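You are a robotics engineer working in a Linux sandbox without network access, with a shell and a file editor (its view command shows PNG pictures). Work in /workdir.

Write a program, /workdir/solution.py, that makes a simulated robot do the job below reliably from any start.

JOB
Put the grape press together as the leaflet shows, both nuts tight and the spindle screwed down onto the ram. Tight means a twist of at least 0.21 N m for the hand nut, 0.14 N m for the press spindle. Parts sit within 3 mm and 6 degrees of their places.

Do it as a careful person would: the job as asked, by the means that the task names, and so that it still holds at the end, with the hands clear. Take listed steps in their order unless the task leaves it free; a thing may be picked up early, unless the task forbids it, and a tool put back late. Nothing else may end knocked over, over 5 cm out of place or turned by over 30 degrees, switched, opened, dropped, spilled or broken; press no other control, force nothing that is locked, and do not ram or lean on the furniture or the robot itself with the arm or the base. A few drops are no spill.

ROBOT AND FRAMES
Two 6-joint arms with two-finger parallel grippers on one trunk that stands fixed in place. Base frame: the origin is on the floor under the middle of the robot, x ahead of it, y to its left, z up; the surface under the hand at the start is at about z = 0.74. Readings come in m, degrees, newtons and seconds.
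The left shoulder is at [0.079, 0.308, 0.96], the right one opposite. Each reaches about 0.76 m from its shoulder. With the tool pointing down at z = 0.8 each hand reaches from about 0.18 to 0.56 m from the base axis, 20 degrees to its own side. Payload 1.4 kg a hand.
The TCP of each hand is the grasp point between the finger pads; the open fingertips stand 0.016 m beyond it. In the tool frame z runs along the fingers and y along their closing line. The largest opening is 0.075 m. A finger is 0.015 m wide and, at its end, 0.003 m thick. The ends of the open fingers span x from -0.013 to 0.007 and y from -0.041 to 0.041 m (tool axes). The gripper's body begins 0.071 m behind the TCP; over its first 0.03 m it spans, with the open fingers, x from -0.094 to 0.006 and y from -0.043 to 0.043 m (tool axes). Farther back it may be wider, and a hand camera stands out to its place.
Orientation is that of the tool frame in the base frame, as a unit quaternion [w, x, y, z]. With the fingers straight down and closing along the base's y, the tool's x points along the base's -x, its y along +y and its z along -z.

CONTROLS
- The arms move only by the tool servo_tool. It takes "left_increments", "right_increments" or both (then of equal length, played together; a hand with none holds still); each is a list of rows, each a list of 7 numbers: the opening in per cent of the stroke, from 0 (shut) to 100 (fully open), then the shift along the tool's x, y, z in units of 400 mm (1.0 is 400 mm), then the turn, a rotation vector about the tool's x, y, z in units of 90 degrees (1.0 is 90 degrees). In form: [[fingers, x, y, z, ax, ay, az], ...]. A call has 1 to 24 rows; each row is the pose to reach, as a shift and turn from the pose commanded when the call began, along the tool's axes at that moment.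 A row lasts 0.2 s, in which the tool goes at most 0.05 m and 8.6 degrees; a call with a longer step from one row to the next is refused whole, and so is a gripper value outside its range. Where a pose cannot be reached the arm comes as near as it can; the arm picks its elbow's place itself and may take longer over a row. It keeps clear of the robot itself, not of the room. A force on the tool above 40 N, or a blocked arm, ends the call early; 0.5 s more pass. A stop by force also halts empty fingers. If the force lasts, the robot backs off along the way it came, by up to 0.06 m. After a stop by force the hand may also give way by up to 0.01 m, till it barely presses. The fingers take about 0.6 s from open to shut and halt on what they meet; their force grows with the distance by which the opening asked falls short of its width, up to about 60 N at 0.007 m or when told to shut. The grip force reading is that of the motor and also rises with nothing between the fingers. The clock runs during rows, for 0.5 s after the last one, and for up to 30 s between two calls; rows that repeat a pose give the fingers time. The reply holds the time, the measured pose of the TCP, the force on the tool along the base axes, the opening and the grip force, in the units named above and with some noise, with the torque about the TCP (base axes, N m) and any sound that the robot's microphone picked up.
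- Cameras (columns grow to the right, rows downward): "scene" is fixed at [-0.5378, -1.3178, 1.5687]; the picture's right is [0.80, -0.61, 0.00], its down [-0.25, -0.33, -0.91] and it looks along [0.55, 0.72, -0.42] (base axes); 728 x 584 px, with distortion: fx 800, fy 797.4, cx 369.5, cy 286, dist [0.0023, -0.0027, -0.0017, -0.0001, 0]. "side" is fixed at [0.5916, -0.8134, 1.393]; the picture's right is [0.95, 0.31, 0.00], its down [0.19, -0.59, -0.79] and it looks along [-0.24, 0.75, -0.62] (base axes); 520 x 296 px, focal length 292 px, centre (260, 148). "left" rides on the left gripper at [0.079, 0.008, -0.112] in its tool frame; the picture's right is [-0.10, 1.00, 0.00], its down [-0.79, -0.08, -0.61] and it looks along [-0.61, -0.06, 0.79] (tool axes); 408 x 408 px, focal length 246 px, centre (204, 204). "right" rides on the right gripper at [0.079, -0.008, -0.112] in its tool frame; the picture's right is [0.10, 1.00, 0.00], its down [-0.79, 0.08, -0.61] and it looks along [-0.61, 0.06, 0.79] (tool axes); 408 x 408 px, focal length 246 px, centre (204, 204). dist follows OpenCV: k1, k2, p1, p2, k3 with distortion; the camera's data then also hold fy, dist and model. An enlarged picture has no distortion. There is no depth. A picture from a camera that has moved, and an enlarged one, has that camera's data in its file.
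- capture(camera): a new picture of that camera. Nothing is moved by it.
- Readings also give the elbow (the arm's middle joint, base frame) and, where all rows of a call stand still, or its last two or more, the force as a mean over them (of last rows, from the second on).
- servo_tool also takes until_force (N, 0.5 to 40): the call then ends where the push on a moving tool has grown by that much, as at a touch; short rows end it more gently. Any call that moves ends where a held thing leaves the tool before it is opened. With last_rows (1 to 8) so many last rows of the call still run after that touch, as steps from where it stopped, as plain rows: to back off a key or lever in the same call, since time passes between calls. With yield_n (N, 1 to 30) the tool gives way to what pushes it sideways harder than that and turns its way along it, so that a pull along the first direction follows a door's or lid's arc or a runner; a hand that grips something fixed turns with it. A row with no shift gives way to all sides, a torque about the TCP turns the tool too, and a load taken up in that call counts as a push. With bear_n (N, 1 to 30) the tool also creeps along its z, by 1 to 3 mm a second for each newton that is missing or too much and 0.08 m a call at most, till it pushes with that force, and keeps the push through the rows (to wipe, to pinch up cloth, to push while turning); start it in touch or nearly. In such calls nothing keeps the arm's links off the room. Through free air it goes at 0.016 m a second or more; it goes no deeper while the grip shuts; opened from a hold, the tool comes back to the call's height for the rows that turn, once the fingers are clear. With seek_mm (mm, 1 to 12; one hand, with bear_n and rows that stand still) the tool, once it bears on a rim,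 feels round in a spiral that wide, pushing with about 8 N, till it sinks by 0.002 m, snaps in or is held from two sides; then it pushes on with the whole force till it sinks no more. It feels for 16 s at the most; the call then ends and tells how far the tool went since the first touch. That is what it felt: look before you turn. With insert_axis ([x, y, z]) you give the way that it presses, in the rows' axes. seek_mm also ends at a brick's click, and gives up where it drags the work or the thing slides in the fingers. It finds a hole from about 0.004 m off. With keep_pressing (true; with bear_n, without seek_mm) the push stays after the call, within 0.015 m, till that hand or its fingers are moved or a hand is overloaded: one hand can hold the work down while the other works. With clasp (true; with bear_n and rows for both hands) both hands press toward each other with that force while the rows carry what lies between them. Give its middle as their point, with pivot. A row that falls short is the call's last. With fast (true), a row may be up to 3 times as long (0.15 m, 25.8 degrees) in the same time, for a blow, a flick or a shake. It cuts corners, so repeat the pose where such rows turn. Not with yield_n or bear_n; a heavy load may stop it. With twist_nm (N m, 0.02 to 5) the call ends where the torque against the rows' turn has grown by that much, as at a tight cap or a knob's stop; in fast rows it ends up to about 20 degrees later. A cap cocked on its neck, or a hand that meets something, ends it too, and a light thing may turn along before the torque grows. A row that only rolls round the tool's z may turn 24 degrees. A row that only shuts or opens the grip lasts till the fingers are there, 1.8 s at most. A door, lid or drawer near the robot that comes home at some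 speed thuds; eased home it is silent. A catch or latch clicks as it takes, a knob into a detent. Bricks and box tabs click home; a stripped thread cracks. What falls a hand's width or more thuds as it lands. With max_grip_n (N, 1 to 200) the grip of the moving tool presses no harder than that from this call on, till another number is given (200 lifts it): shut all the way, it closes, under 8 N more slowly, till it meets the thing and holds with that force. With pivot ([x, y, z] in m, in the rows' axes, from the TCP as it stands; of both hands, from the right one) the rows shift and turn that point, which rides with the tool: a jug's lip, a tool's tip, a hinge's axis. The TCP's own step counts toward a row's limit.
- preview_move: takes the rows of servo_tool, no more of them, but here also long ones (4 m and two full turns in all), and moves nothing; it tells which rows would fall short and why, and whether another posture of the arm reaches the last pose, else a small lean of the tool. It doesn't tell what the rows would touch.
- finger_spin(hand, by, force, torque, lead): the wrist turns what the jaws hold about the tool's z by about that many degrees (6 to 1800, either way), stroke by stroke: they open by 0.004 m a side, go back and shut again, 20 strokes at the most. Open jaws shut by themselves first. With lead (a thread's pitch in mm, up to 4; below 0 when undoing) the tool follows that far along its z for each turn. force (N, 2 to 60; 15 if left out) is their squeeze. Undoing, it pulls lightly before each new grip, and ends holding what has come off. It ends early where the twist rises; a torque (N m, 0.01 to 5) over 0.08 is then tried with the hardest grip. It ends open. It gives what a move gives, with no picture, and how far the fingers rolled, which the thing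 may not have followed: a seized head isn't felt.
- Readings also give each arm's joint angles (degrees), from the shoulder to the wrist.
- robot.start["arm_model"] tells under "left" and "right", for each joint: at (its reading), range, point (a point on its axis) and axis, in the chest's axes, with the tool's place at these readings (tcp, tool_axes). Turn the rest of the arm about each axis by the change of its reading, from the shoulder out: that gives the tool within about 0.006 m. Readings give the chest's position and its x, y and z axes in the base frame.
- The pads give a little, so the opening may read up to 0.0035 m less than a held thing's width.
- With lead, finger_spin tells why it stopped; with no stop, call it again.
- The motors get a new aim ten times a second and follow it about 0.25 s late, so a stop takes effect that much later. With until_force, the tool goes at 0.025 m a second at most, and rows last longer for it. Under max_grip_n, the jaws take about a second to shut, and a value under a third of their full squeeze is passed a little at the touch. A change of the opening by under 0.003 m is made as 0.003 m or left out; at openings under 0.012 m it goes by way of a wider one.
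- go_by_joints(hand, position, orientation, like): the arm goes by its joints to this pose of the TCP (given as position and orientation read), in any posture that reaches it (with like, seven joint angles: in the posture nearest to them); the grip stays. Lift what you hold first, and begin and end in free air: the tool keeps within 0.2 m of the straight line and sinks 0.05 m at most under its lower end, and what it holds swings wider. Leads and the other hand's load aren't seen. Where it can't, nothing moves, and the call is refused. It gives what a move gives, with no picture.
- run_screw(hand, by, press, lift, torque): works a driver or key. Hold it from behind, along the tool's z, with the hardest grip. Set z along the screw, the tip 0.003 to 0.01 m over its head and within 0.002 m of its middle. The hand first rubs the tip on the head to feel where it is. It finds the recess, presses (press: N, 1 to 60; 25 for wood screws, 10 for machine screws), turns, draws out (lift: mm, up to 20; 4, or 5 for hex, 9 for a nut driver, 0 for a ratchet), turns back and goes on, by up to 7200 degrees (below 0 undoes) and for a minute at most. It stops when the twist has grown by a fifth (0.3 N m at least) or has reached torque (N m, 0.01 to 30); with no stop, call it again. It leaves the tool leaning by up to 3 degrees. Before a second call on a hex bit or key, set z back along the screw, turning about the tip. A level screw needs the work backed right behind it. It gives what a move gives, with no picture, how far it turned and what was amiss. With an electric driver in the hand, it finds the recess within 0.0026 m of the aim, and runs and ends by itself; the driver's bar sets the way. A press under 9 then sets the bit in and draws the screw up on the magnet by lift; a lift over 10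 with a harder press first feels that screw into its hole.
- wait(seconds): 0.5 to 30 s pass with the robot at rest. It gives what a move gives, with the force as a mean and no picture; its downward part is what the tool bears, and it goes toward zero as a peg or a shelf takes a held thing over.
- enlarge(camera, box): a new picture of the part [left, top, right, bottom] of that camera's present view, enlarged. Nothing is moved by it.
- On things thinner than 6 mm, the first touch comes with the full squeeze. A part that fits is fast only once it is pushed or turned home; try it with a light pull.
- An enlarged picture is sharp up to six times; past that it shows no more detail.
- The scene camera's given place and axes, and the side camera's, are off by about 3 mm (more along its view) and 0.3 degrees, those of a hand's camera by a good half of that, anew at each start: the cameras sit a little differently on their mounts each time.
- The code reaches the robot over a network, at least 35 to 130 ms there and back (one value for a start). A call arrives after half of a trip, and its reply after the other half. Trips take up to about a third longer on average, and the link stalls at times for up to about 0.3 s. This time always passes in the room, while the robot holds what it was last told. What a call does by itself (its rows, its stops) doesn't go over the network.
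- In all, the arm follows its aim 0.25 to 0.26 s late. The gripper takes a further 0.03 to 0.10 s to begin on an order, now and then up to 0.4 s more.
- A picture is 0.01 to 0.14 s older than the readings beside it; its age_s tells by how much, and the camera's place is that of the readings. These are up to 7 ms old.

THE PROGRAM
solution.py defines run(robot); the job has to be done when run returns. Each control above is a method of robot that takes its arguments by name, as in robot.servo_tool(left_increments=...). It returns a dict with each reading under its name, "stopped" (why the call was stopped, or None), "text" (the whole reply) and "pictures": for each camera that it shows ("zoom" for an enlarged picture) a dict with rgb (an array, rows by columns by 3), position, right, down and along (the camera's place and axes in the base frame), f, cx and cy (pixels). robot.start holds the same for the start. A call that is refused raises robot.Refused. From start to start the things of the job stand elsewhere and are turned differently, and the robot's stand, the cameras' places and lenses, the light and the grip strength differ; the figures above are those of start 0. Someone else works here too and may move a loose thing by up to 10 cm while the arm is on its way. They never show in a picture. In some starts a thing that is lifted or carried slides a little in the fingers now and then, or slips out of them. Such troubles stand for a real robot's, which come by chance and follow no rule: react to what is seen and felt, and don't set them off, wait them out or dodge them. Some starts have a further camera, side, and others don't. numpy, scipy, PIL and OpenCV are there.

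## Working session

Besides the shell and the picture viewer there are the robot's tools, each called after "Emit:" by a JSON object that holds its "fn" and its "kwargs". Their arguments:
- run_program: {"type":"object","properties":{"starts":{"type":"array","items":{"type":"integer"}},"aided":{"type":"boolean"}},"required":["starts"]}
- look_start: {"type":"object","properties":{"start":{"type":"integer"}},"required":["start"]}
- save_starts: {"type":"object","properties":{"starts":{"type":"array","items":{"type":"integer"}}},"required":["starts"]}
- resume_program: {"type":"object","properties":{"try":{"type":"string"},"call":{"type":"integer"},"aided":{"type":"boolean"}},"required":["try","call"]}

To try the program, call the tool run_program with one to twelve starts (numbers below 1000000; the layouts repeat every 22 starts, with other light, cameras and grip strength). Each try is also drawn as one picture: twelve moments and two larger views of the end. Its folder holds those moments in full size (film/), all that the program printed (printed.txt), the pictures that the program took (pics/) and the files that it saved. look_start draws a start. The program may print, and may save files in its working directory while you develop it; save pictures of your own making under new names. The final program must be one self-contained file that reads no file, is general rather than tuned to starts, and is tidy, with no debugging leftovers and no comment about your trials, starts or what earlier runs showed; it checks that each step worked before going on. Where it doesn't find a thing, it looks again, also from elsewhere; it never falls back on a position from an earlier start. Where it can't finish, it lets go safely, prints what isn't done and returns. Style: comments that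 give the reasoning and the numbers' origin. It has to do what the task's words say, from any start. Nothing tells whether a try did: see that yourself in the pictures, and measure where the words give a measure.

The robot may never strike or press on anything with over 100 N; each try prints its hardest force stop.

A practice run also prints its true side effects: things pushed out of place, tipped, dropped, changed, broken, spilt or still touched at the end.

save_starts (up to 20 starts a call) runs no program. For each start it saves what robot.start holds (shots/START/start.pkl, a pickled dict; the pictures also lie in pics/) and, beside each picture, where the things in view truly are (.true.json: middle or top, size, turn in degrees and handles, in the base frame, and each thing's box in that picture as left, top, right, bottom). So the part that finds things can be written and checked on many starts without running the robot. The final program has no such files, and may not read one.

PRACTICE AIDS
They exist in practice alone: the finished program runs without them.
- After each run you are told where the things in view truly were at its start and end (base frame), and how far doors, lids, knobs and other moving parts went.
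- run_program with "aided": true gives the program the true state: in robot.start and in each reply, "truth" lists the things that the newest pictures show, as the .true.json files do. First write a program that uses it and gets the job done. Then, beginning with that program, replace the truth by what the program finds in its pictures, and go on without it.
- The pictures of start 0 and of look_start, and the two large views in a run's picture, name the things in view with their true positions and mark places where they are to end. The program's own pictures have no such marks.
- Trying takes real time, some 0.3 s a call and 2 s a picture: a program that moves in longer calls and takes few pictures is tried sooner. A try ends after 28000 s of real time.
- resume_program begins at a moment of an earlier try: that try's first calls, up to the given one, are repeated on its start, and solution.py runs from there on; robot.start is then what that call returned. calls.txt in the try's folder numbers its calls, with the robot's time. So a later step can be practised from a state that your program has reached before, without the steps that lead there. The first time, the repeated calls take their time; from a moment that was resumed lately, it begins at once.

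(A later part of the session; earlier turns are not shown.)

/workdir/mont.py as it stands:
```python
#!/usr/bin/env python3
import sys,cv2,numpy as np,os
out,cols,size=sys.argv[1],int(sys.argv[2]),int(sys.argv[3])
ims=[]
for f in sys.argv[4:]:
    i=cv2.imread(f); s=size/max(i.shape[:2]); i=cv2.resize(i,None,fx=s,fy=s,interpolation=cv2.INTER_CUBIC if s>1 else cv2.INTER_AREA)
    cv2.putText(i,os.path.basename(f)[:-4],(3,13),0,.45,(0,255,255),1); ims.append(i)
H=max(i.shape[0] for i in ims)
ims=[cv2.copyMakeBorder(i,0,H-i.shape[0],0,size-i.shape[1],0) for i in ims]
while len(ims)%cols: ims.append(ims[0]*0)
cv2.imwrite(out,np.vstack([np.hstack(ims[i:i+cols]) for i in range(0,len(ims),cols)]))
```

View /workdir/mine/m.png

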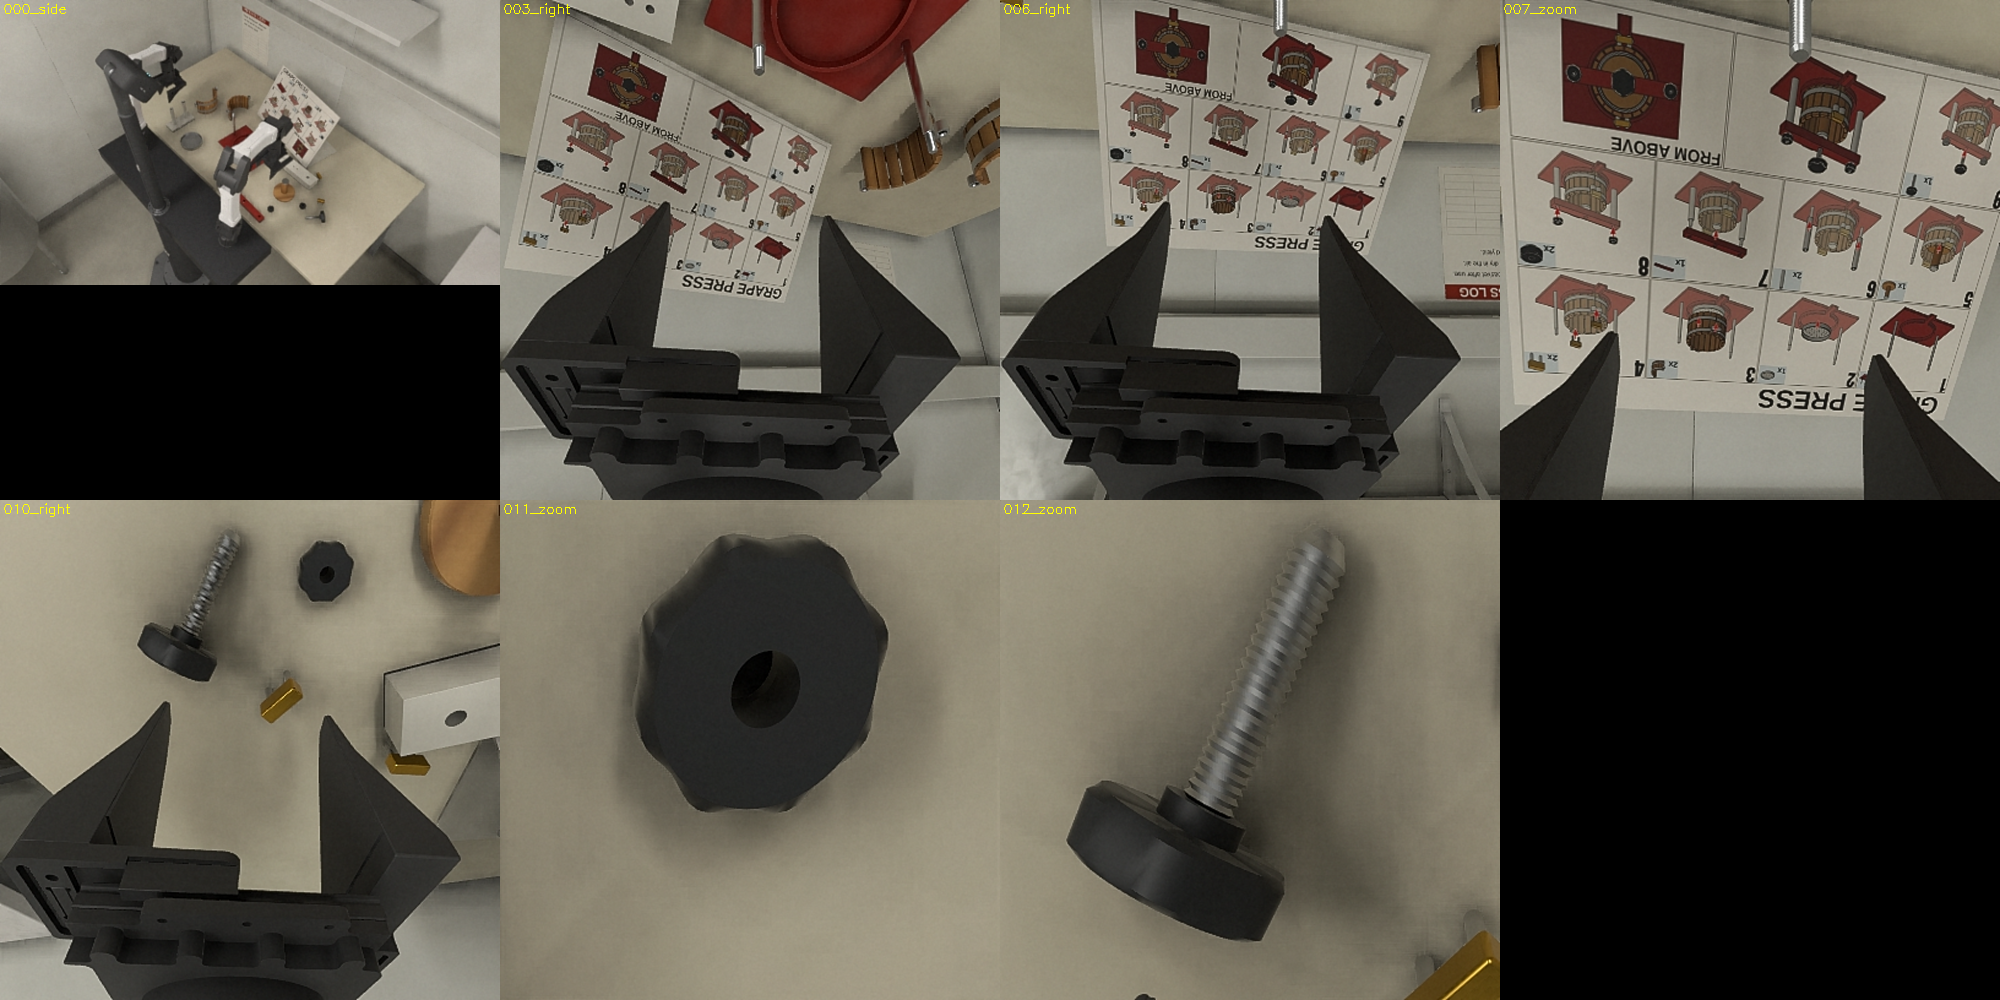

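```bash
cd /workdir; ls; ls src exp runs mine | head -120; cat src/a_math.py; cat exp/base.py
```

```text
exp
mine
mont.py
pics
runs
shots
solution.py
src
start0
exp:
base.py
e1.py
e2.py
e3.py
e4.py
e5.py
e6.py
err.pkl
m_err.py
m_err2.py
m_fing.py
m_fr.py
m_hand.py
m_pan.py
m_parts.py
vis0.py

mine:
m.png
m_scene.png

runs:
002_start0
004_start0
005_start0
006_start2
006_start25
006_start9
007_start26
007_start4
008_start2
009_start6
010_start6
011_start22

src:
a_math.py
import itertools
import math

import cv2
import numpy as np
from scipy.spatial import ConvexHull

# ---------------------------------------------------------------------------
# Poses: 4 x 4 matrices, metres and radians unless a name says otherwise
# ---------------------------------------------------------------------------
MM = 0.001
DEG = math.pi / 180
X, Y, Z = np.eye(3)


def unit(v):
    v = np.asarray(v, float)
    return v / np.maximum(np.linalg.norm(v, axis=-1, keepdims=True), 1e-12)


def norm(v):
    return float(np.linalg.norm(v))


def wrap(angle):
    return (angle + math.pi) % math.tau - math.pi


def shift(x=0.0, y=0.0, z=0.0):
    T = np.eye(4)
    T[:3, 3] = x, y, z
    return T


def turn(vector, about=None):
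    """The turn by a rotation vector, about the origin or about a given point."""
    T = np.eye(4)
    T[:3, :3] = cv2.Rodrigues(np.asarray(vector, float))[0]
    if about is not None:
        T[:3, 3] = about - T[:3, :3] @ about
    return T


def turn_of(T):
    """The rotation vector of a pose."""
    R = T[:3, :3]
    v = np.array([R[2, 1] - R[1, 2], R[0, 2] - R[2, 0], R[1, 0] - R[0, 1]]) / 2
    if norm(v) < 1e-3 and np.trace(R) < 0:
        return cv2.Rodrigues(np.ascontiguousarray(R))[0].ravel()
    return unit(v) * math.atan2(norm(v), (np.trace(R) - 1) / 2)


def inv(T):
    U = np.eye(4)
    U[:3, :3] = T[:3, :3].T
    U[:3, 3] = -T[:3, :3].T @ T[:3, 3]
    return U


def apply(T, points):
    return np.asarray(points, float) @ T[:3, :3].T + T[:3, 3]


def nudged(T, step):
    """T shifted by step[:3] and turned about its own origin by step[3:], both along the base axes."""
    return shift(*step[:3]) @ turn(step[3:], T[:3, 3]) @ T


def gap(A, B):
    """The step that nudges A onto B."""
    return np.r_[B[:3, 3] - A[:3, 3], turn_of(B @ inv(A))]


def placed(x, y, z, yaw=0.0):
    return shift(x, y, z) @ turn(Z * yaw)


def yaw_of(T):
    return math.atan2(T[1, 0], T[0, 0])


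def swing(a, b):
    """The shortest rotation vector that takes direction a to direction b."""
    c = np.cross(a, b)
    return unit(c) * math.atan2(norm(c), np.dot(a, b))
import pickle, math, time
import numpy as np
from scipy.spatial.transform import Rotation as Rot
np.set_printoptions(precision=4,suppress=True,linewidth=170)
SGN={'left':-1,'right':1}
BASE={'left':np.array([.06,.3,.96]),'right':np.array([.06,-.3,.96])}
def Rx(a): c,s=math.cos(a),math.sin(a); return np.array([[1,0,0],[0,c,-s],[0,s,c]])
def Ry(a): c,s=math.cos(a),math.sin(a); return np.array([[c,0,s],[0,1,0],[-s,0,c]])
def Rz(a): c,s=math.cos(a),math.sin(a); return np.array([[c,-s,0],[s,c,0],[0,0,1]])
def pose(R=None,p=(0,0,0)):
    T=np.eye(4); T[:3,3]=p
    if R is not None: T[:3,:3]=R
    return T
inv=np.linalg.inv
def tool(p,yaw=0,tilt=0,roll=0):
    # yaw: heading of the tool's -x; tilt: fingers swung toward the heading
    return pose(Rz(math.radians(yaw))@Ry(math.pi-math.radians(tilt))@Rz(math.radians(roll)),p)
def read(r,h):
    w,x,y,z=r[h+'_orientation']
    return pose(Rot.from_quat([x,y,z,w]).as_matrix(),r[h+'_position'])
def canon(h,ang):
    a=np.radians(ang); s=SGN[h]
    return np.array([s*a[0],a[1],a[3],a[4],s*(a[5]-math.pi/2),s*a[6]])
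def fk(h,q):
    R=Rz(q[0]); p=BASE[h]+R@[.02,0,0]
    p=p+R@Ry(q[1])@[0,0,.264]
    p=p+R@Ry(q[1]+q[2])@[-.06,0,.245]
    R=R@Ry(q[1]+q[2]+q[3]); p=p+R@[0,0,.074]
    R=R@Rx(q[4])@Rz(q[5])
    return pose(R,p+R@[.044,0,.1663])
def ik(h,T):
    R=T[:3,:3]; W=T[:3,3]-R@[.044,0,.1663]-BASE[h]
    a=math.atan2(W[1],W[0]); L=Rz(-a)@R
    b=-math.asin(np.clip(L[1,2],-1,1)); pit=math.atan2(L[0,2],L[2,2])%(2*math.pi)
    M=(Ry(pit)@Rx(b)).T@L; r=math.atan2(M[1,0],M[0,0])
    x=math.hypot(W[0],W[1])-.02-.074*math.sin(pit); z=W[2]-.074*math.cos(pit)
    l1,l2=.264,math.hypot(.06,.245); c=(x*x+z*z-l1*l1-l2*l2)/(2*l1*l2)
    if abs(c)>1: return None
    e=math.acos(c); q2=math.atan2(x,z)-math.atan2(l2*math.sin(e),l1+l2*math.cos(e)); q3=e+math.atan2(.06,.245)
    return np.array([a,q2,q3,pit-q2-q3,b,r])
class Bot:
    def __init__(s,robot):
        s.r=robot; s.last=robot.start; s.log=[]; s.grip={'left':100,'right':100}
        s.cmd={h:read(s.last,h) for h in SGN}
    def note(s,r,**k):
        if 'left_position' in r: s.last=r
        s.log.append(dict(r,**k)); return r
    def T(s,h): return read(s.last,h)
    def rows(s,h,D,step=.04,ang=8.,hold=0):
        rv=Rot.from_matrix(D[:3,:3]).as_rotvec()
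        n=max(1,math.ceil(np.linalg.norm(D[:3,3])/step),math.ceil(np.degrees(np.linalg.norm(rv))/ang))
        n=min(n,24)
        R=[[s.grip[h],*(D[:3,3]*(i+1)/n/.4),*(rv*(i+1)/n/(math.pi/2))] for i in range(n)]
        R=[[float(v) for v in r] for r in R]
        return R+[R[-1]]*hold
    def command(s,h,C,step=.04,ang=8.,hold=0,**k):
        D=inv(s.cmd[h])@C
        r=s.r.servo_tool(**{h+'_increments':s.rows(h,D,step,ang,hold)},**k)
        s.cmd[h]=C.copy()
        s.note(r,cmd=C.copy(),hand=h)
        if r['stopped']: print('STOP',r['stopped'])
        return r
    def err(s,h,T):
        M=s.T(h); return (M[:3,3]-T[:3,3])*1000, np.degrees(Rot.from_matrix(M[:3,:3]@T[:3,:3].T).as_rotvec())
    def fingers(s,h,g,**k):
        s.grip[h]=g
        return s.note(s.r.servo_tool(**{h+'_increments':[[g,0,0,0,0,0,0]]},**k))
    def cap(s,cam,**k): return s.note(s.r.capture(camera=cam),**k)
    def zoom(s,cam,box,**k): return s.note(s.r.enlarge(camera=cam,box=[int(b) for b in box]),cam=cam,box=box,**k)
    def save(s,name='log.pkl'): pickle.dump([s.r.start]+s.log,open(name,'wb'))
def project(pic,P):
    d=np.asarray(P)-np.asarray(pic['position']); z=d@pic['along']
    return np.array([pic['cx']+pic['f']*(d@pic['right'])/z,pic['cy']+pic['f']*(d@pic['down'])/z]).T
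```

```bash
cd /workdir; cat exp/vis0.py; cat exp/m_parts.py; cat exp/m_pan.py
```

```text
# shape measuring tool
import sys; sys.path.insert(0,'/workdir/src')
from a_math import *
import pickle,glob
np.set_printoptions(precision=2,suppress=True,linewidth=170)
class Shape:
    def __init__(s,step=2.0): s.rows=[]; s.solids=[]; s.step=step
    def add(s,p,t,a,b,r=0,side=0,L=1):
        n=len(p); B=lambda v:np.broadcast_to(v,(n,3))
        s.rows.append(np.c_[p,B(t),B(a),B(b),np.full(n,r),np.full(n,side),np.full(n,L/n)])
    def line(s,p,q,a,b,r=0,side=0,n=None):
        p,q=np.array(p,float),np.array(q,float); L=norm(q-p); n=n or 12
        s.add(p+(q-p)*((np.arange(n)+.5)/n)[:,None],unit(q-p),a,b,r,side,L)
    def circle(s,c,rad,a,b,a0=0,a1=360,r=0,n=48):
        t=(a0+(a1-a0)*(np.arange(n)+.5)/n)*DEG; e=np.c_[np.cos(t),np.sin(t),0*t]
        s.add(c+rad*e,np.cross(Z,e),e*a[0]+Z*a[1],e*b[0]+Z*b[1],r,0,rad*(a1-a0)*DEG)
    def hull(s,pts): s.solids.append(np.array(pts,float))
    def cyl(s,x,y,rad,z0,z1,top=True,bot=True,solid=True,n=48):
        for sd in(-1,1): s.line((x,y,z0),(x,y,z1),0*Z,0*Z,rad,sd)
        if top: s.circle((x,y,z1),rad,(1,0),(0,1),n=n)
        if bot: s.circle((x,y,z0),rad,(1,0),(0,-1),n=n)
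        if solid: s.hull([(x+rad*math.cos(t),y+rad*math.sin(t),z) for t in np.arange(16)*math.tau/16 for z in(z0,z1)])
    def wall(s,r0,r1,z0,z1,a0=0,a1=360,n=24):
        A=np.linspace(a0,a1,n+1)*DEG
        for u,v in zip(A,A[1:]): s.hull([(r*math.cos(t),r*math.sin(t),z) for t in(u,v) for r in(r0/math.cos((v-u)/2),r1) for z in(z0,z1)])
    def box(s,lo,hi,r=0,n=12):
        lo,hi=np.array(lo,float)+r,np.array(hi,float)-r; E=np.eye(3)
        for k in range(3):
            i,j=(k+1)%3,(k+2)%3
            for a in(0,1):
                for b in(0,1):
                    p=lo.copy();p[i]=(lo,hi)[a][i];p[j]=(lo,hi)[b][j];q=p.copy();q[k]=hi[k]
                    s.line(p,q,E[i]*(2*a-1),E[j]*(2*b-1),r,n=n)
        s.hull(list(itertools.product(*zip(lo-r*.4,hi+r*.4))))
    def done(s):
        s.E=np.vstack(s.rows); return s
def visible(shape,eye):
    E=shape.E; p,t,a,b,r,side=E[:,:3],E[:,3:6],E[:,6:9],E[:,9:12],E[:,12],E[:,13]
    v=unit(eye-p); fa,fb=(a*v).sum(1),(b*v).sum(1); m=unit(np.cross(t,v))
    sg=np.where(side!=0,side,np.sign((m*(a+b)).sum(1))); m=m*sg[:,None]
    ok=np.where(side!=0,True,np.where(r>0,fa*fb<0,np.maximum(fa,fb)>.05))
    q=p+m*r[:,None]; o=q+np.where((r>0)[:,None],m,a+b)*.4; d=eye-o
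    for pts in shape.solids:
        H=ConvexHull(pts).equations; num=-(o@H[:,:3].T+H[:,3]); den=d@H[:,:3].T
        with np.errstate(all='ignore'): tt=num/den
        t0=np.where(den<0,tt,0).max(1); t1=np.where(den>=0,tt,1).min(1); ok&=~(t0<t1)
    return ok,m
class View:
    def __init__(s,pic):
        s.T=np.eye(4); R=np.array([pic['right'],pic['down'],pic['along']]).T; u,_,v=np.linalg.svd(R); s.T[:3,:3]=u@v; s.T[:3,3]=np.array(pic['position'])*1000
        s.f,s.c=pic['f'],np.array([pic['cx'],pic['cy']])-.5; s.rgb=np.ascontiguousarray(pic['rgb'])
        s.im=cv2.GaussianBlur(np.log(s.rgb.astype('f4')+20),(0,0),.8)
    def proj(s,P):
        q=apply(inv(s.T),P); return s.c+s.f*q[:,:2]/q[:,2:]
    def edges(s,uv,n,L):
        k=np.arange(-L-1,L+1.01,.5); t=n[:,::-1]*[1,-1]; G=0
        for o in(-1.5,0,1.5):
            m=(uv[:,None]+n[:,None]*k[:,None]+o*t[:,None]).astype('f4'); G=G+cv2.remap(s.im,m[...,0],m[...,1],cv2.INTER_LINEAR,borderMode=cv2.BORDER_REPLICATE)/3
        g=np.linalg.norm(G[:,2:]-G[:,:-2],axis=2); k=k[1:-1]
        pk=(g[:,1:-1]>=g[:,2:])&(g[:,1:-1]>g[:,:-2]); sc=np.minimum(g[:,1:-1],.12)*pk*np.exp(-.5*(k[1:-1]/(L*.6))**2)
        i=sc.argmax(1)+1; r=np.arange(len(i)); a,b,c=g[r,i-1],g[r,i],g[r,i+1]
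        return k[i]+.25*(a-c)/np.minimum(a-2*b+c,-1e-6),np.clip((b-.015)/.06,0,1)*(sc.max(1)>0)
def outline(shape,view,P):
    eye=apply(inv(P),view.T[:3,3]); ok,m=visible(shape,eye); return ok,m
def pts(shape,view,P,m):
    q=shape.E[:,:3]+m*shape.E[:,12:13]; uv=view.proj(apply(P,q)); return uv
def draw(shape,view,P,name=None):
    ok,m=outline(shape,view,P); uv=pts(shape,view,P,m)[ok]; im=view.rgb[...,::-1].copy()
    for u in uv: cv2.circle(im,tuple((u*16).round().astype(int)),12,(0,255,0),-1,cv2.LINE_AA,4)
    if name: cv2.imwrite(name,im)
    return im
def normals(shape,view,P,m):
    q=shape.E[:,:3]+m*shape.E[:,12:13]; uv=view.proj(apply(P,q)); t=view.proj(apply(P,q+shape.E[:,3:6]*.1))-uv
    return uv,unit(t)[:,::-1]*[1,-1],np.linalg.norm(t,axis=1)*10*shape.E[:,14]
def coarse(shape,view,P,L=40):
    ok,m=outline(shape,view,P); uv,n,w=normals(shape,view,P,m); uv,n,w=uv[ok],n[ok],np.minimum(w[ok],15)
    im=cv2.GaussianBlur(view.im,(0,0),1.2); gx=cv2.Sobel(im,-1,1,0)/8; gy=cv2.Sobel(im,-1,0,1)/8; S=np.zeros((2*L+1,2*L+1)); M={}
    for u,nn,ww in zip(uv,n,w):
        k=int(round(math.atan2(nn[1],nn[0])/math.pi*12))%12
        if k not in M:
            c,s_=math.cos(k*math.pi/12),math.sin(k*math.pi/12)
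            g=np.linalg.norm(gx*c+gy*s_,axis=2)-np.linalg.norm(gx*s_-gy*c,axis=2)*1.5
            M[k]=np.pad(cv2.GaussianBlur(np.clip(g,0,.03).astype('f4'),(0,0),1.5),L)
        x,y=u.round().astype(int)
        if 0<=x<im.shape[1] and 0<=y<im.shape[0]: S+=ww*M[k][y:y+2*L+1,x:x+2*L+1]
    y,x=np.unravel_index(S.argmax(),S.shape); z=apply(inv(view.T),P[:3,3])[2]
    return shift(*(view.T[:3,:2]@[x-L,y-L]*z/view.f))@P
def fit(build,par,free,views,Ps,sig=(4,4,4,.008,.008,.012),Ls=(10,8,6,4,4,3,3,2,2),psig=2.0):
    par=dict(par); P0=[p.copy() for p in Ps]; Ps=list(Ps); p0=dict(par); nf=len(free)
    for L in Ls:
        sh=build(**par); alts=[build(**{**par,k:par[k]+.05}) for k in free]
        H=np.zeros((nf+6*len(Ps),)*2); g=np.zeros(len(H))
        for i,k in enumerate(free): H[i,i]+=1/psig**2; g[i]+=(p0[k]-par[k])/psig**2
        rs=[]
        for j,(v,P) in enumerate(zip(views,Ps)):
            ok,m=outline(sh,v,P); uv,n,w=normals(sh,v,P,m)
            ok&=(uv>3).all(1)&(uv<np.array(v.rgb.shape[1::-1])-4).all(1)
            d,s=v.edges(uv[ok],n[ok],L); w=np.minimum(w[ok]/8,1)*s/(1+(d/(L*.4))**2)
            J=np.zeros((ok.sum(),len(H)))
            for i,a in enumerate(alts): J[:,i]=((pts(a,v,P,m)-uv)*n).sum(1)[ok]/.05
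            for i in range(6):
                e=np.zeros(6); e[i]=.01 if i<3 else 1e-4; J[:,nf+6*j+i]=((pts(sh,v,nudged(P,e),m)-uv)*n).sum(1)[ok]/e[i]
            H+=J.T@(J*w[:,None]); g+=J.T@(w*d); ix=np.arange(6)+nf+6*j; H[ix,ix]+=1/np.square(sig); g[ix]+=gap(P,P0[j])/np.square(sig)
            rs.append(np.sqrt((w*d*d).sum()/w.sum()))
        x=np.linalg.solve(H,g)
        for i,k in enumerate(free): par[k]+=x[i]
        Ps=[nudged(P,x[nf+6*j:nf+6*j+6]) for j,P in enumerate(Ps)]
    sd=np.sqrt(np.diag(np.linalg.inv(H)))
    print(' '.join(f'{k}={par[k]:.2f}({sd[i]:.2f})' for i,k in enumerate(free)),'rms',np.array(rs))
    return par,Ps
def load(name,runs='runs/006_*'):
    out=[]
    for f in sorted(glob.glob('/workdir/'+runs+'/log.pkl')):
        for r in pickle.load(open(f,'rb'))[1:]:
            if 'thing' in r and r['thing']['name']==name: out.append((View(r['pictures']['zoom']),r['thing'],r['cam']))
    return out
def base_pose(t,off=(0,0,0)):
    return placed(t['centre'][0]*1000,t['centre'][1]*1000,t['foot_top_z'][0]*1000,t['yaw']*DEG)@shift(*off)
def sheet(ims,name,cols=3,size=600):
    ims=[cv2.resize(i,None,fx=size/i.shape[1],fy=size/i.shape[1],interpolation=cv2.INTER_AREA) for i in ims]; H=max(i.shape[0] for i in ims)
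    ims=[cv2.copyMakeBorder(i,0,H-i.shape[0],0,size-i.shape[1],0) for i in ims]
    while len(ims)%cols: ims.append(ims[0]*0)
    cv2.imwrite(name,np.vstack([np.hstack(ims[i:i+cols]) for i in range(0,len(ims),cols)]))
from vis0 import *
from m_pan import defaults
def dish(ro=55,ri=51.5,h=17,fl=3):
    s=Shape(); s.cyl(0,0,ro,0,h,solid=False,n=90); s.circle((0,0,h),ri,(-1,0),(0,1),n=90); s.circle((0,0,fl),ri,(-1,0),(-1,0),n=90); s.wall(ri,ro,0,h); s.cyl(0,0,ri,0,fl-.5,False,False); s.rows=s.rows[:-2]
    return s.done()
def half(ri=57,ro=63.5,h=85,g=1.1,hr=65,h1=12,h2=24,h3=66,h4=78,ex=9,ey=77,er=7.5,e0=64,e1=79,cs=5.3,end=1.1):
    s=Shape()
    for k in range(9):
        a0,a1=-90+20*k+(end if k==0 else g),-70+20*k-(end if k==8 else g)
        for z,u in((0,-1),(h,1)):
            s.circle((0,0,z),ro,(1,0),(0,u),a0,a1,n=6); s.circle((0,0,z),ri,(-1,0),(0,u),a0,a1,n=6)
        s.wall(ri,ro,0,h,a0,a1,2)
        for a,sg in((a0,-1),(a1,1)):
            e=np.array([math.cos(a*DEG),math.sin(a*DEG),0]); t=np.cross(Z,e)*sg
            s.line(e*ri,e*ri+Z*h,-e,t,n=8); s.line(e*ro,e*ro+Z*h,e,t,n=8); s.line(e*ri+Z*h,e*ro+Z*h,Z,t,n=2)
    for z0,z1 in((h1,h2),(h3,h4)):
        s.circle((0,0,z0),hr,(1,0),(0,-1),-88,88); s.circle((0,0,z1),hr,(1,0),(0,1),-88,88); s.wall(ro-.5,hr,z0,z1,-89,89,18)
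    for y in(-ey,ey): s.cyl(ex,y,er,e0,e1,n=32); s.circle((ex,y,e1),cs,(0,1),(0,1),n=24)
    return s.done()
def staple(hx=16,hy=6,z0=24,z1=38,br=1.3,lx=9,lr=2.6):
    s=Shape(); s.box((-hx,-hy,z0),(hx,hy,z1),br)
    for x in(-lx,lx):
        s.cyl(x,0,lr,2.5,z0,False,False); s.circle((x,0,0),1.2,(1,0),(0,-1),n=10)
    return s.done()
def ram(R=49,h=14,sr=14,c0=94,cr=15,top=100):
    s=Shape(); s.circle((0,0,h-2),R-2,(1,0),(0,1),r=2,n=90); s.circle((0,0,2),R-2,(1,0),(0,-1),r=2,n=90); s.cyl(0,0,R,2,h-2,False,False); s.cyl(0,0,sr,h,c0,False,True); s.cyl(0,0,cr,c0,top)
    return s.done()
def bar(hx=118,hy=15,h=22,hole=100,hr=6,cr=7):
    s=Shape(); s.box((-hx,-hy,0),(hx,hy,h),n=20)
    for x,r in((-hole,hr),(hole,hr),(0,cr)): s.circle((x,0,h),r,(0,1),(0,1),n=20)
    return s.done()
def nut(R=15.3,z0=4,h=18,hr=4.2,cr=8):
    s=Shape(); s.cyl(0,0,R,z0,h); s.circle((0,0,h),hr,(0,1),(0,1),n=24); s.cyl(0,0,cr,0,z0,top=False)
    return s.done()
def spindle(R=24,z0=66,h=82,cr=9,c0=60,sr=6,ch=4,tr=3.8):
    s=Shape(); s.cyl(0,0,R,z0,h); s.cyl(0,0,cr,c0,z0,top=False); s.cyl(0,0,sr,ch,c0,False,False); s.circle((0,0,0),tr,(1,-1),(0,-1),n=20)
    return s.done()
def tubes(d=35,ro=9.5,ri=7,z0=16,z1=129,hx=30,hy=70,b0=3):
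    s=Shape(); s.box((-hx,-hy,b0),(hx,hy,z0))
    for y in(-d,d): s.cyl(0,y,ro,z0,z1,n=32); s.circle((0,y,z1),ri,(0,1),(0,1),n=24)
    return s.done()
def holder(hx=105,hy=27.5,h=40,b0=3,a=-70,b=-10,l=9,r=4,c=60,R=7):
    s=Shape(); s.box((-hx,-hy,b0),(hx,hy,h))
    for x,q in((a-l,r),(a+l,r),(b-l,r),(b+l,r),(c,R)): s.circle((x,0,h),q,(0,1),(0,1),n=20)
    return s.done()
ims=[]
def go(name,f,fixed=(),off=(0,0,0),pose=None,show=2,sig=(4,4,4,.008,.008,.012),keep=lambda t:True,Ls=(12,10,8,6,5,4,3,3,3,2,2)):
    D=[d for d in load(name) if keep(d[1])]; V=[d[0] for d in D]; par=defaults(f)
    Ps=[coarse(f(),v,pose(t) if pose else base_pose(t,off),70) for v,t,_ in D]
    print(name); par,Ps=fit(f,par,[k for k in par if k not in fixed],V,Ps,psig=2,sig=sig,Ls=Ls)
    ims.extend([draw(f(**par),v,P) for v,P,d in zip(V,Ps,D) if d[2]=='scene'][-show:]); return par,Ps,D
if __name__=='__main__':
    go('strainer dish',dish,('ro',),show=1)
    go('basket half',half,('h',),(-32,0,0),Ls=(8,6,5,4,3,3,3,2,2))
    go('brass staple',staple,keep=lambda t:t['tilt']==0,show=1,sig=(4,4,4,.01,.01,.02))
    go('press ram',ram,('top',),show=1); go('crossbar',bar,('hx',),show=1); go('hand nut',nut,show=1)
    go('spacer holder',tubes,('d',),show=1); go('press parts holder',holder,('hx',),show=1)
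    sheet(ims,'/workdir/mine/m.png',3,540)
from vis0 import *
def pan(hx=122,hy=90,z0=1.5,th=10,br=2.5,ri=68,ro=74,rh=21,rod=100,rr=5,sh=147,tr=3.8,top=169.5,sw=11.5,sl=118):
    s=Shape(); s.box((-hx,-hy,z0),(hx,hy,th),br,n=30)
    s.circle((0,0,rh),ro,(1,0),(0,1),-78,258,n=90); s.circle((0,0,rh),ri,(-1,0),(0,1),-78,258,n=90)
    s.circle((0,0,th),ro,(1,0),(1,0),-78,258,n=90); s.circle((0,0,th),ri,(-1,0),(-1,0),-78,258,n=90)
    s.wall(ri,ro,th,rh,-80,260)
    for x in(-rod,rod): s.cyl(x,0,rr,th,sh,n=16); s.cyl(x,0,tr,sh,top,bot=False,n=16)
    for k in(-1,1): s.box((k*sw-2,-sl,th),(k*sw+2,-ro,rh),n=5)
    return s.done()
def defaults(f): return dict(zip(f.__code__.co_varnames,f.__defaults__))
if __name__=='__main__':
    D=load('press pan'); V=[d[0] for d in D]; par=defaults(pan)
    Ps=[coarse(pan(),v,base_pose(t,(0,14,0))) for v,t,_ in D]
    par,Ps=fit(pan,par,[],V,Ps,psig=4,Ls=(8,6,4))
    par,Ps=fit(pan,par,[k for k in par if k not in('rod',)],V,Ps,psig=4,Ls=(4,4,3,3,2,2,2,2,2))
    for P,d in zip(Ps,D): print(gap(base_pose(d[1],(0,14,0)),P)*[1,1,1,57,57,57])
    sheet([draw(pan(**par),v,P) for v,P in zip(V,Ps)][::2],'/workdir/mine/m.png',2,728)
```

View /workdir/start0/pics/000_scene.png

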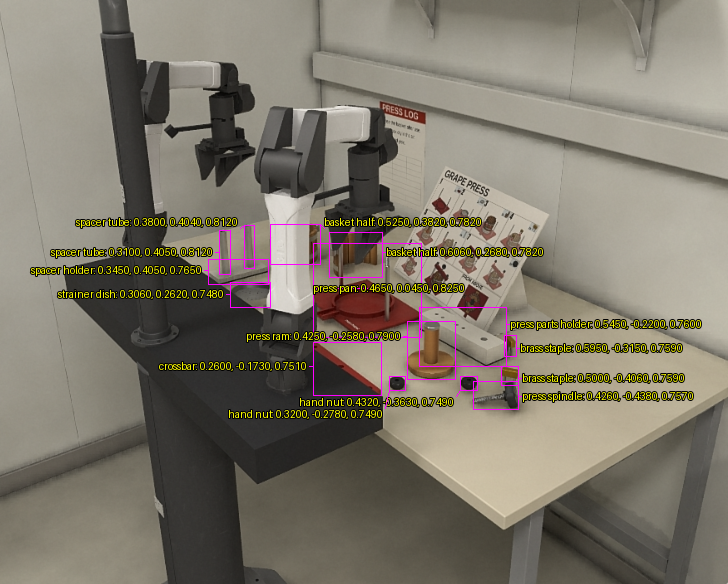

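```bash
cd /workdir; ls runs/011_start22 runs/011_start22/pics; cat shots/0/pics/000_scene.true.json | head -c 5000; cat /tmp/a.py; cat exp/e6.py
```

```text
runs/011_start22:
calls.txt
film
film.png
pics
printed.txt
solution.py

runs/011_start22/pics:
000_left.json
000_left.png
000_right.json
000_right.png
000_scene.json
000_scene.png
000_side.json
000_side.png
003_right.json
003_right.png
006_right.json
006_right.png
007_zoom.json
007_zoom.png
010_right.json
010_right.png
011_zoom.json
011_zoom.png
012_zoom.json
012_zoom.png
{"time_s": 0.0, "things": [{"name": "press pan", "centre": [0.465, 0.045, 0.825], "size": [0.244, 0.208, 0.17], "yaw": -95.0, "tilt": 0, "foot_top_z": [0.74, 0.91], "box": [313, 243, 421, 337]}, {"name": "strainer dish", "centre": [0.306, 0.262, 0.748], "size": [0.11, 0.11, 0.017], "yaw": 113.0, "tilt": 0, "foot_top_z": [0.74, 0.757], "box": [230, 282, 270, 307]}, {"name": "basket half", "centre": [0.606, 0.268, 0.782], "size": [0.063, 0.17, 0.085], "yaw": 91.0, "tilt": 0, "foot_top_z": [0.74, 0.825], "box": [329, 232, 382, 277]}, {"name": "basket half", "centre": [0.525, 0.382, 0.782], "size": [0.063, 0.17, 0.085], "yaw": -82.0, "tilt": 0, "foot_top_z": [0.74, 0.825], "box": [270, 224, 320, 264]}, {"name": "brass staple", "centre": [0.595, -0.315, 0.759], "size": [0.032, 0.012, 0.038], "yaw": 69.0, "tilt": 0, "foot_top_z": [0.74, 0.778], "box": [504, 335, 516, 356]}, {"name": "spacer tube", "centre": [0.31, 0.405, 0.812], "size": [0.019, 0.019, 0.113], "yaw": -91.0, "tilt": 0, "foot_top_z": [0.756, 0.869], "box": [219, 230, 230, 274]}, {"name": "brass staple", "centre": [0.5, -0.406, 0.759], "size": [0.032, 0.012, 0.038], "yaw": -59.0, "tilt": 0, "foot_top_z": [0.74, 0.778], "box": [501, 366, 518, 385]}, {"name": "spacer tube", "centre": [0.38, 0.404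, 0.812], "size": [0.019, 0.019, 0.113], "yaw": -91.0, "tilt": 0, "foot_top_z": [0.756, 0.869], "box": [244, 225, 254, 268]}, {"name": "press ram", "centre": [0.425, -0.258, 0.79], "size": [0.098, 0.098, 0.1], "yaw": -30.0, "tilt": 0, "foot_top_z": [0.74, 0.84], "box": [407, 321, 455, 379]}, {"name": "crossbar", "centre": [0.26, -0.173, 0.751], "size": [0.236, 0.03, 0.022], "yaw": 88.0, "tilt": 0, "foot_top_z": [0.74, 0.762], "box": [313, 342, 381, 395]}, {"name": "hand nut", "centre": [0.432, -0.363, 0.749], "size": [0.032, 0.032, 0.018], "yaw": -130.0, "tilt": 0, "foot_top_z": [0.74, 0.758], "box": [460, 376, 477, 390]}, {"name": "hand nut", "centre": [0.32, -0.278, 0.749], "size": [0.032, 0.032, 0.018], "yaw": -118.0, "tilt": 0, "foot_top_z": [0.74, 0.758], "box": [389, 376, 405, 390]}, {"name": "press spindle", "centre": [0.426, -0.438, 0.757], "size": [0.05, 0.05, 0.082], "yaw": 75.0, "tilt": 73, "foot_top_z": [0.713, 0.801], "box": [473, 381, 518, 409]}, {"name": "spacer holder", "centre": [0.345, 0.405, 0.765], "size": [0.06, 0.14, 0.051], "yaw": -91.0, "tilt": 0, "foot_top_z": [0.74, 0.791], "box": [208, 259, 268, 284]}, {"name": "press parts holder", "centre": [0.545, -0.22, 0.76], "size": [0.21, 0.055, 0.04], "yaw": -90.0, "tilt": 0, "foot_top_z": [0.74, 0.78], "box": [419, 307, 506, 366]}]}import json,glob,pickle,sys
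ab={'basket half':'B','brass staple':'St','crossbar':'X','hand nut':'N','press pan':'PAN','press parts holder':'H','press ram':'R','press spindle':'Sp','spacer holder':'SH','spacer tube':'T','strainer dish':'D'}
for s in map(int,sys.argv[1:]):
    T={}
    fs=sorted(glob.glob(f'shots/{s}/pics/*.true.json'))
    for f in fs:
        for t in json.load(open(f))['things']:
            T[(t['name'],tuple(t['centre']))]=t
    st=pickle.load(open(f'shots/{s}/start.pkl','rb'))
    print('==',s,'side' if len(fs)==4 else 'NOSIDE', st['pictures']['scene']['position'],st['pictures']['scene']['f'], ' '.join(f"{ab.get(t['name'],t['name'])}({t['centre'][0]:.2f},{t['centre'][1]:.2f},{t['yaw']:.0f}"+(f",t{t['tilt']}" if t['tilt'] else '')+(f",z{t['centre'][2]}" if t['name'] in('press spindle',) else '')+")" for k,t in sorted(T.items())))
def run(robot):
    b=Bot(robot); pic=robot.start['pictures']['scene']; c=np.array([.732,-.046,.873])
    b.command('left',tool([.1,.6,1.0],70,0))
    b.command('right',tool([.45,-.08,1.05],20,30)); b.cap('right',k=1)
    b.command('right',tool([.45,-.08,1.03],0,45)); b.cap('right',k=1); b.zoom('right',[80,0,328,248],k=1)
    b.command('right',tool([.45,-.42,.95],0,0))
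    b.command('right',tool([.46,-.42,.84],-20,0)); b.cap('right',k=2)
    p=b.log[-1]['pictures']['right']
    for q in([.432,-.363,.75],[.426,-.438,.757]):
        uv=project(p,q); w=45 if q[1]>-.4 else 75; uv=np.clip(uv,w,408-w); b.zoom('right',[uv[0]-w,uv[1]-w,uv[0]+w,uv[1]+w],k=2)
    b.command('right',tool([.25,-.55,1.0],-50,0))
    uv=project(pic,c); b.zoom('scene',[uv[0]-170,uv[1]-136,uv[0]+170,uv[1]+136],k=3)
    b.save()
```

```bash
cd /workdir; python mont.py mine/m.png 2 700 runs/011_start22/pics/010_right.png runs/011_start22/pics/011_zoom.png runs/011_start22/pics/012_zoom.png runs/011_start22/pics/007_zoom.png
```

```text
(no output)
```

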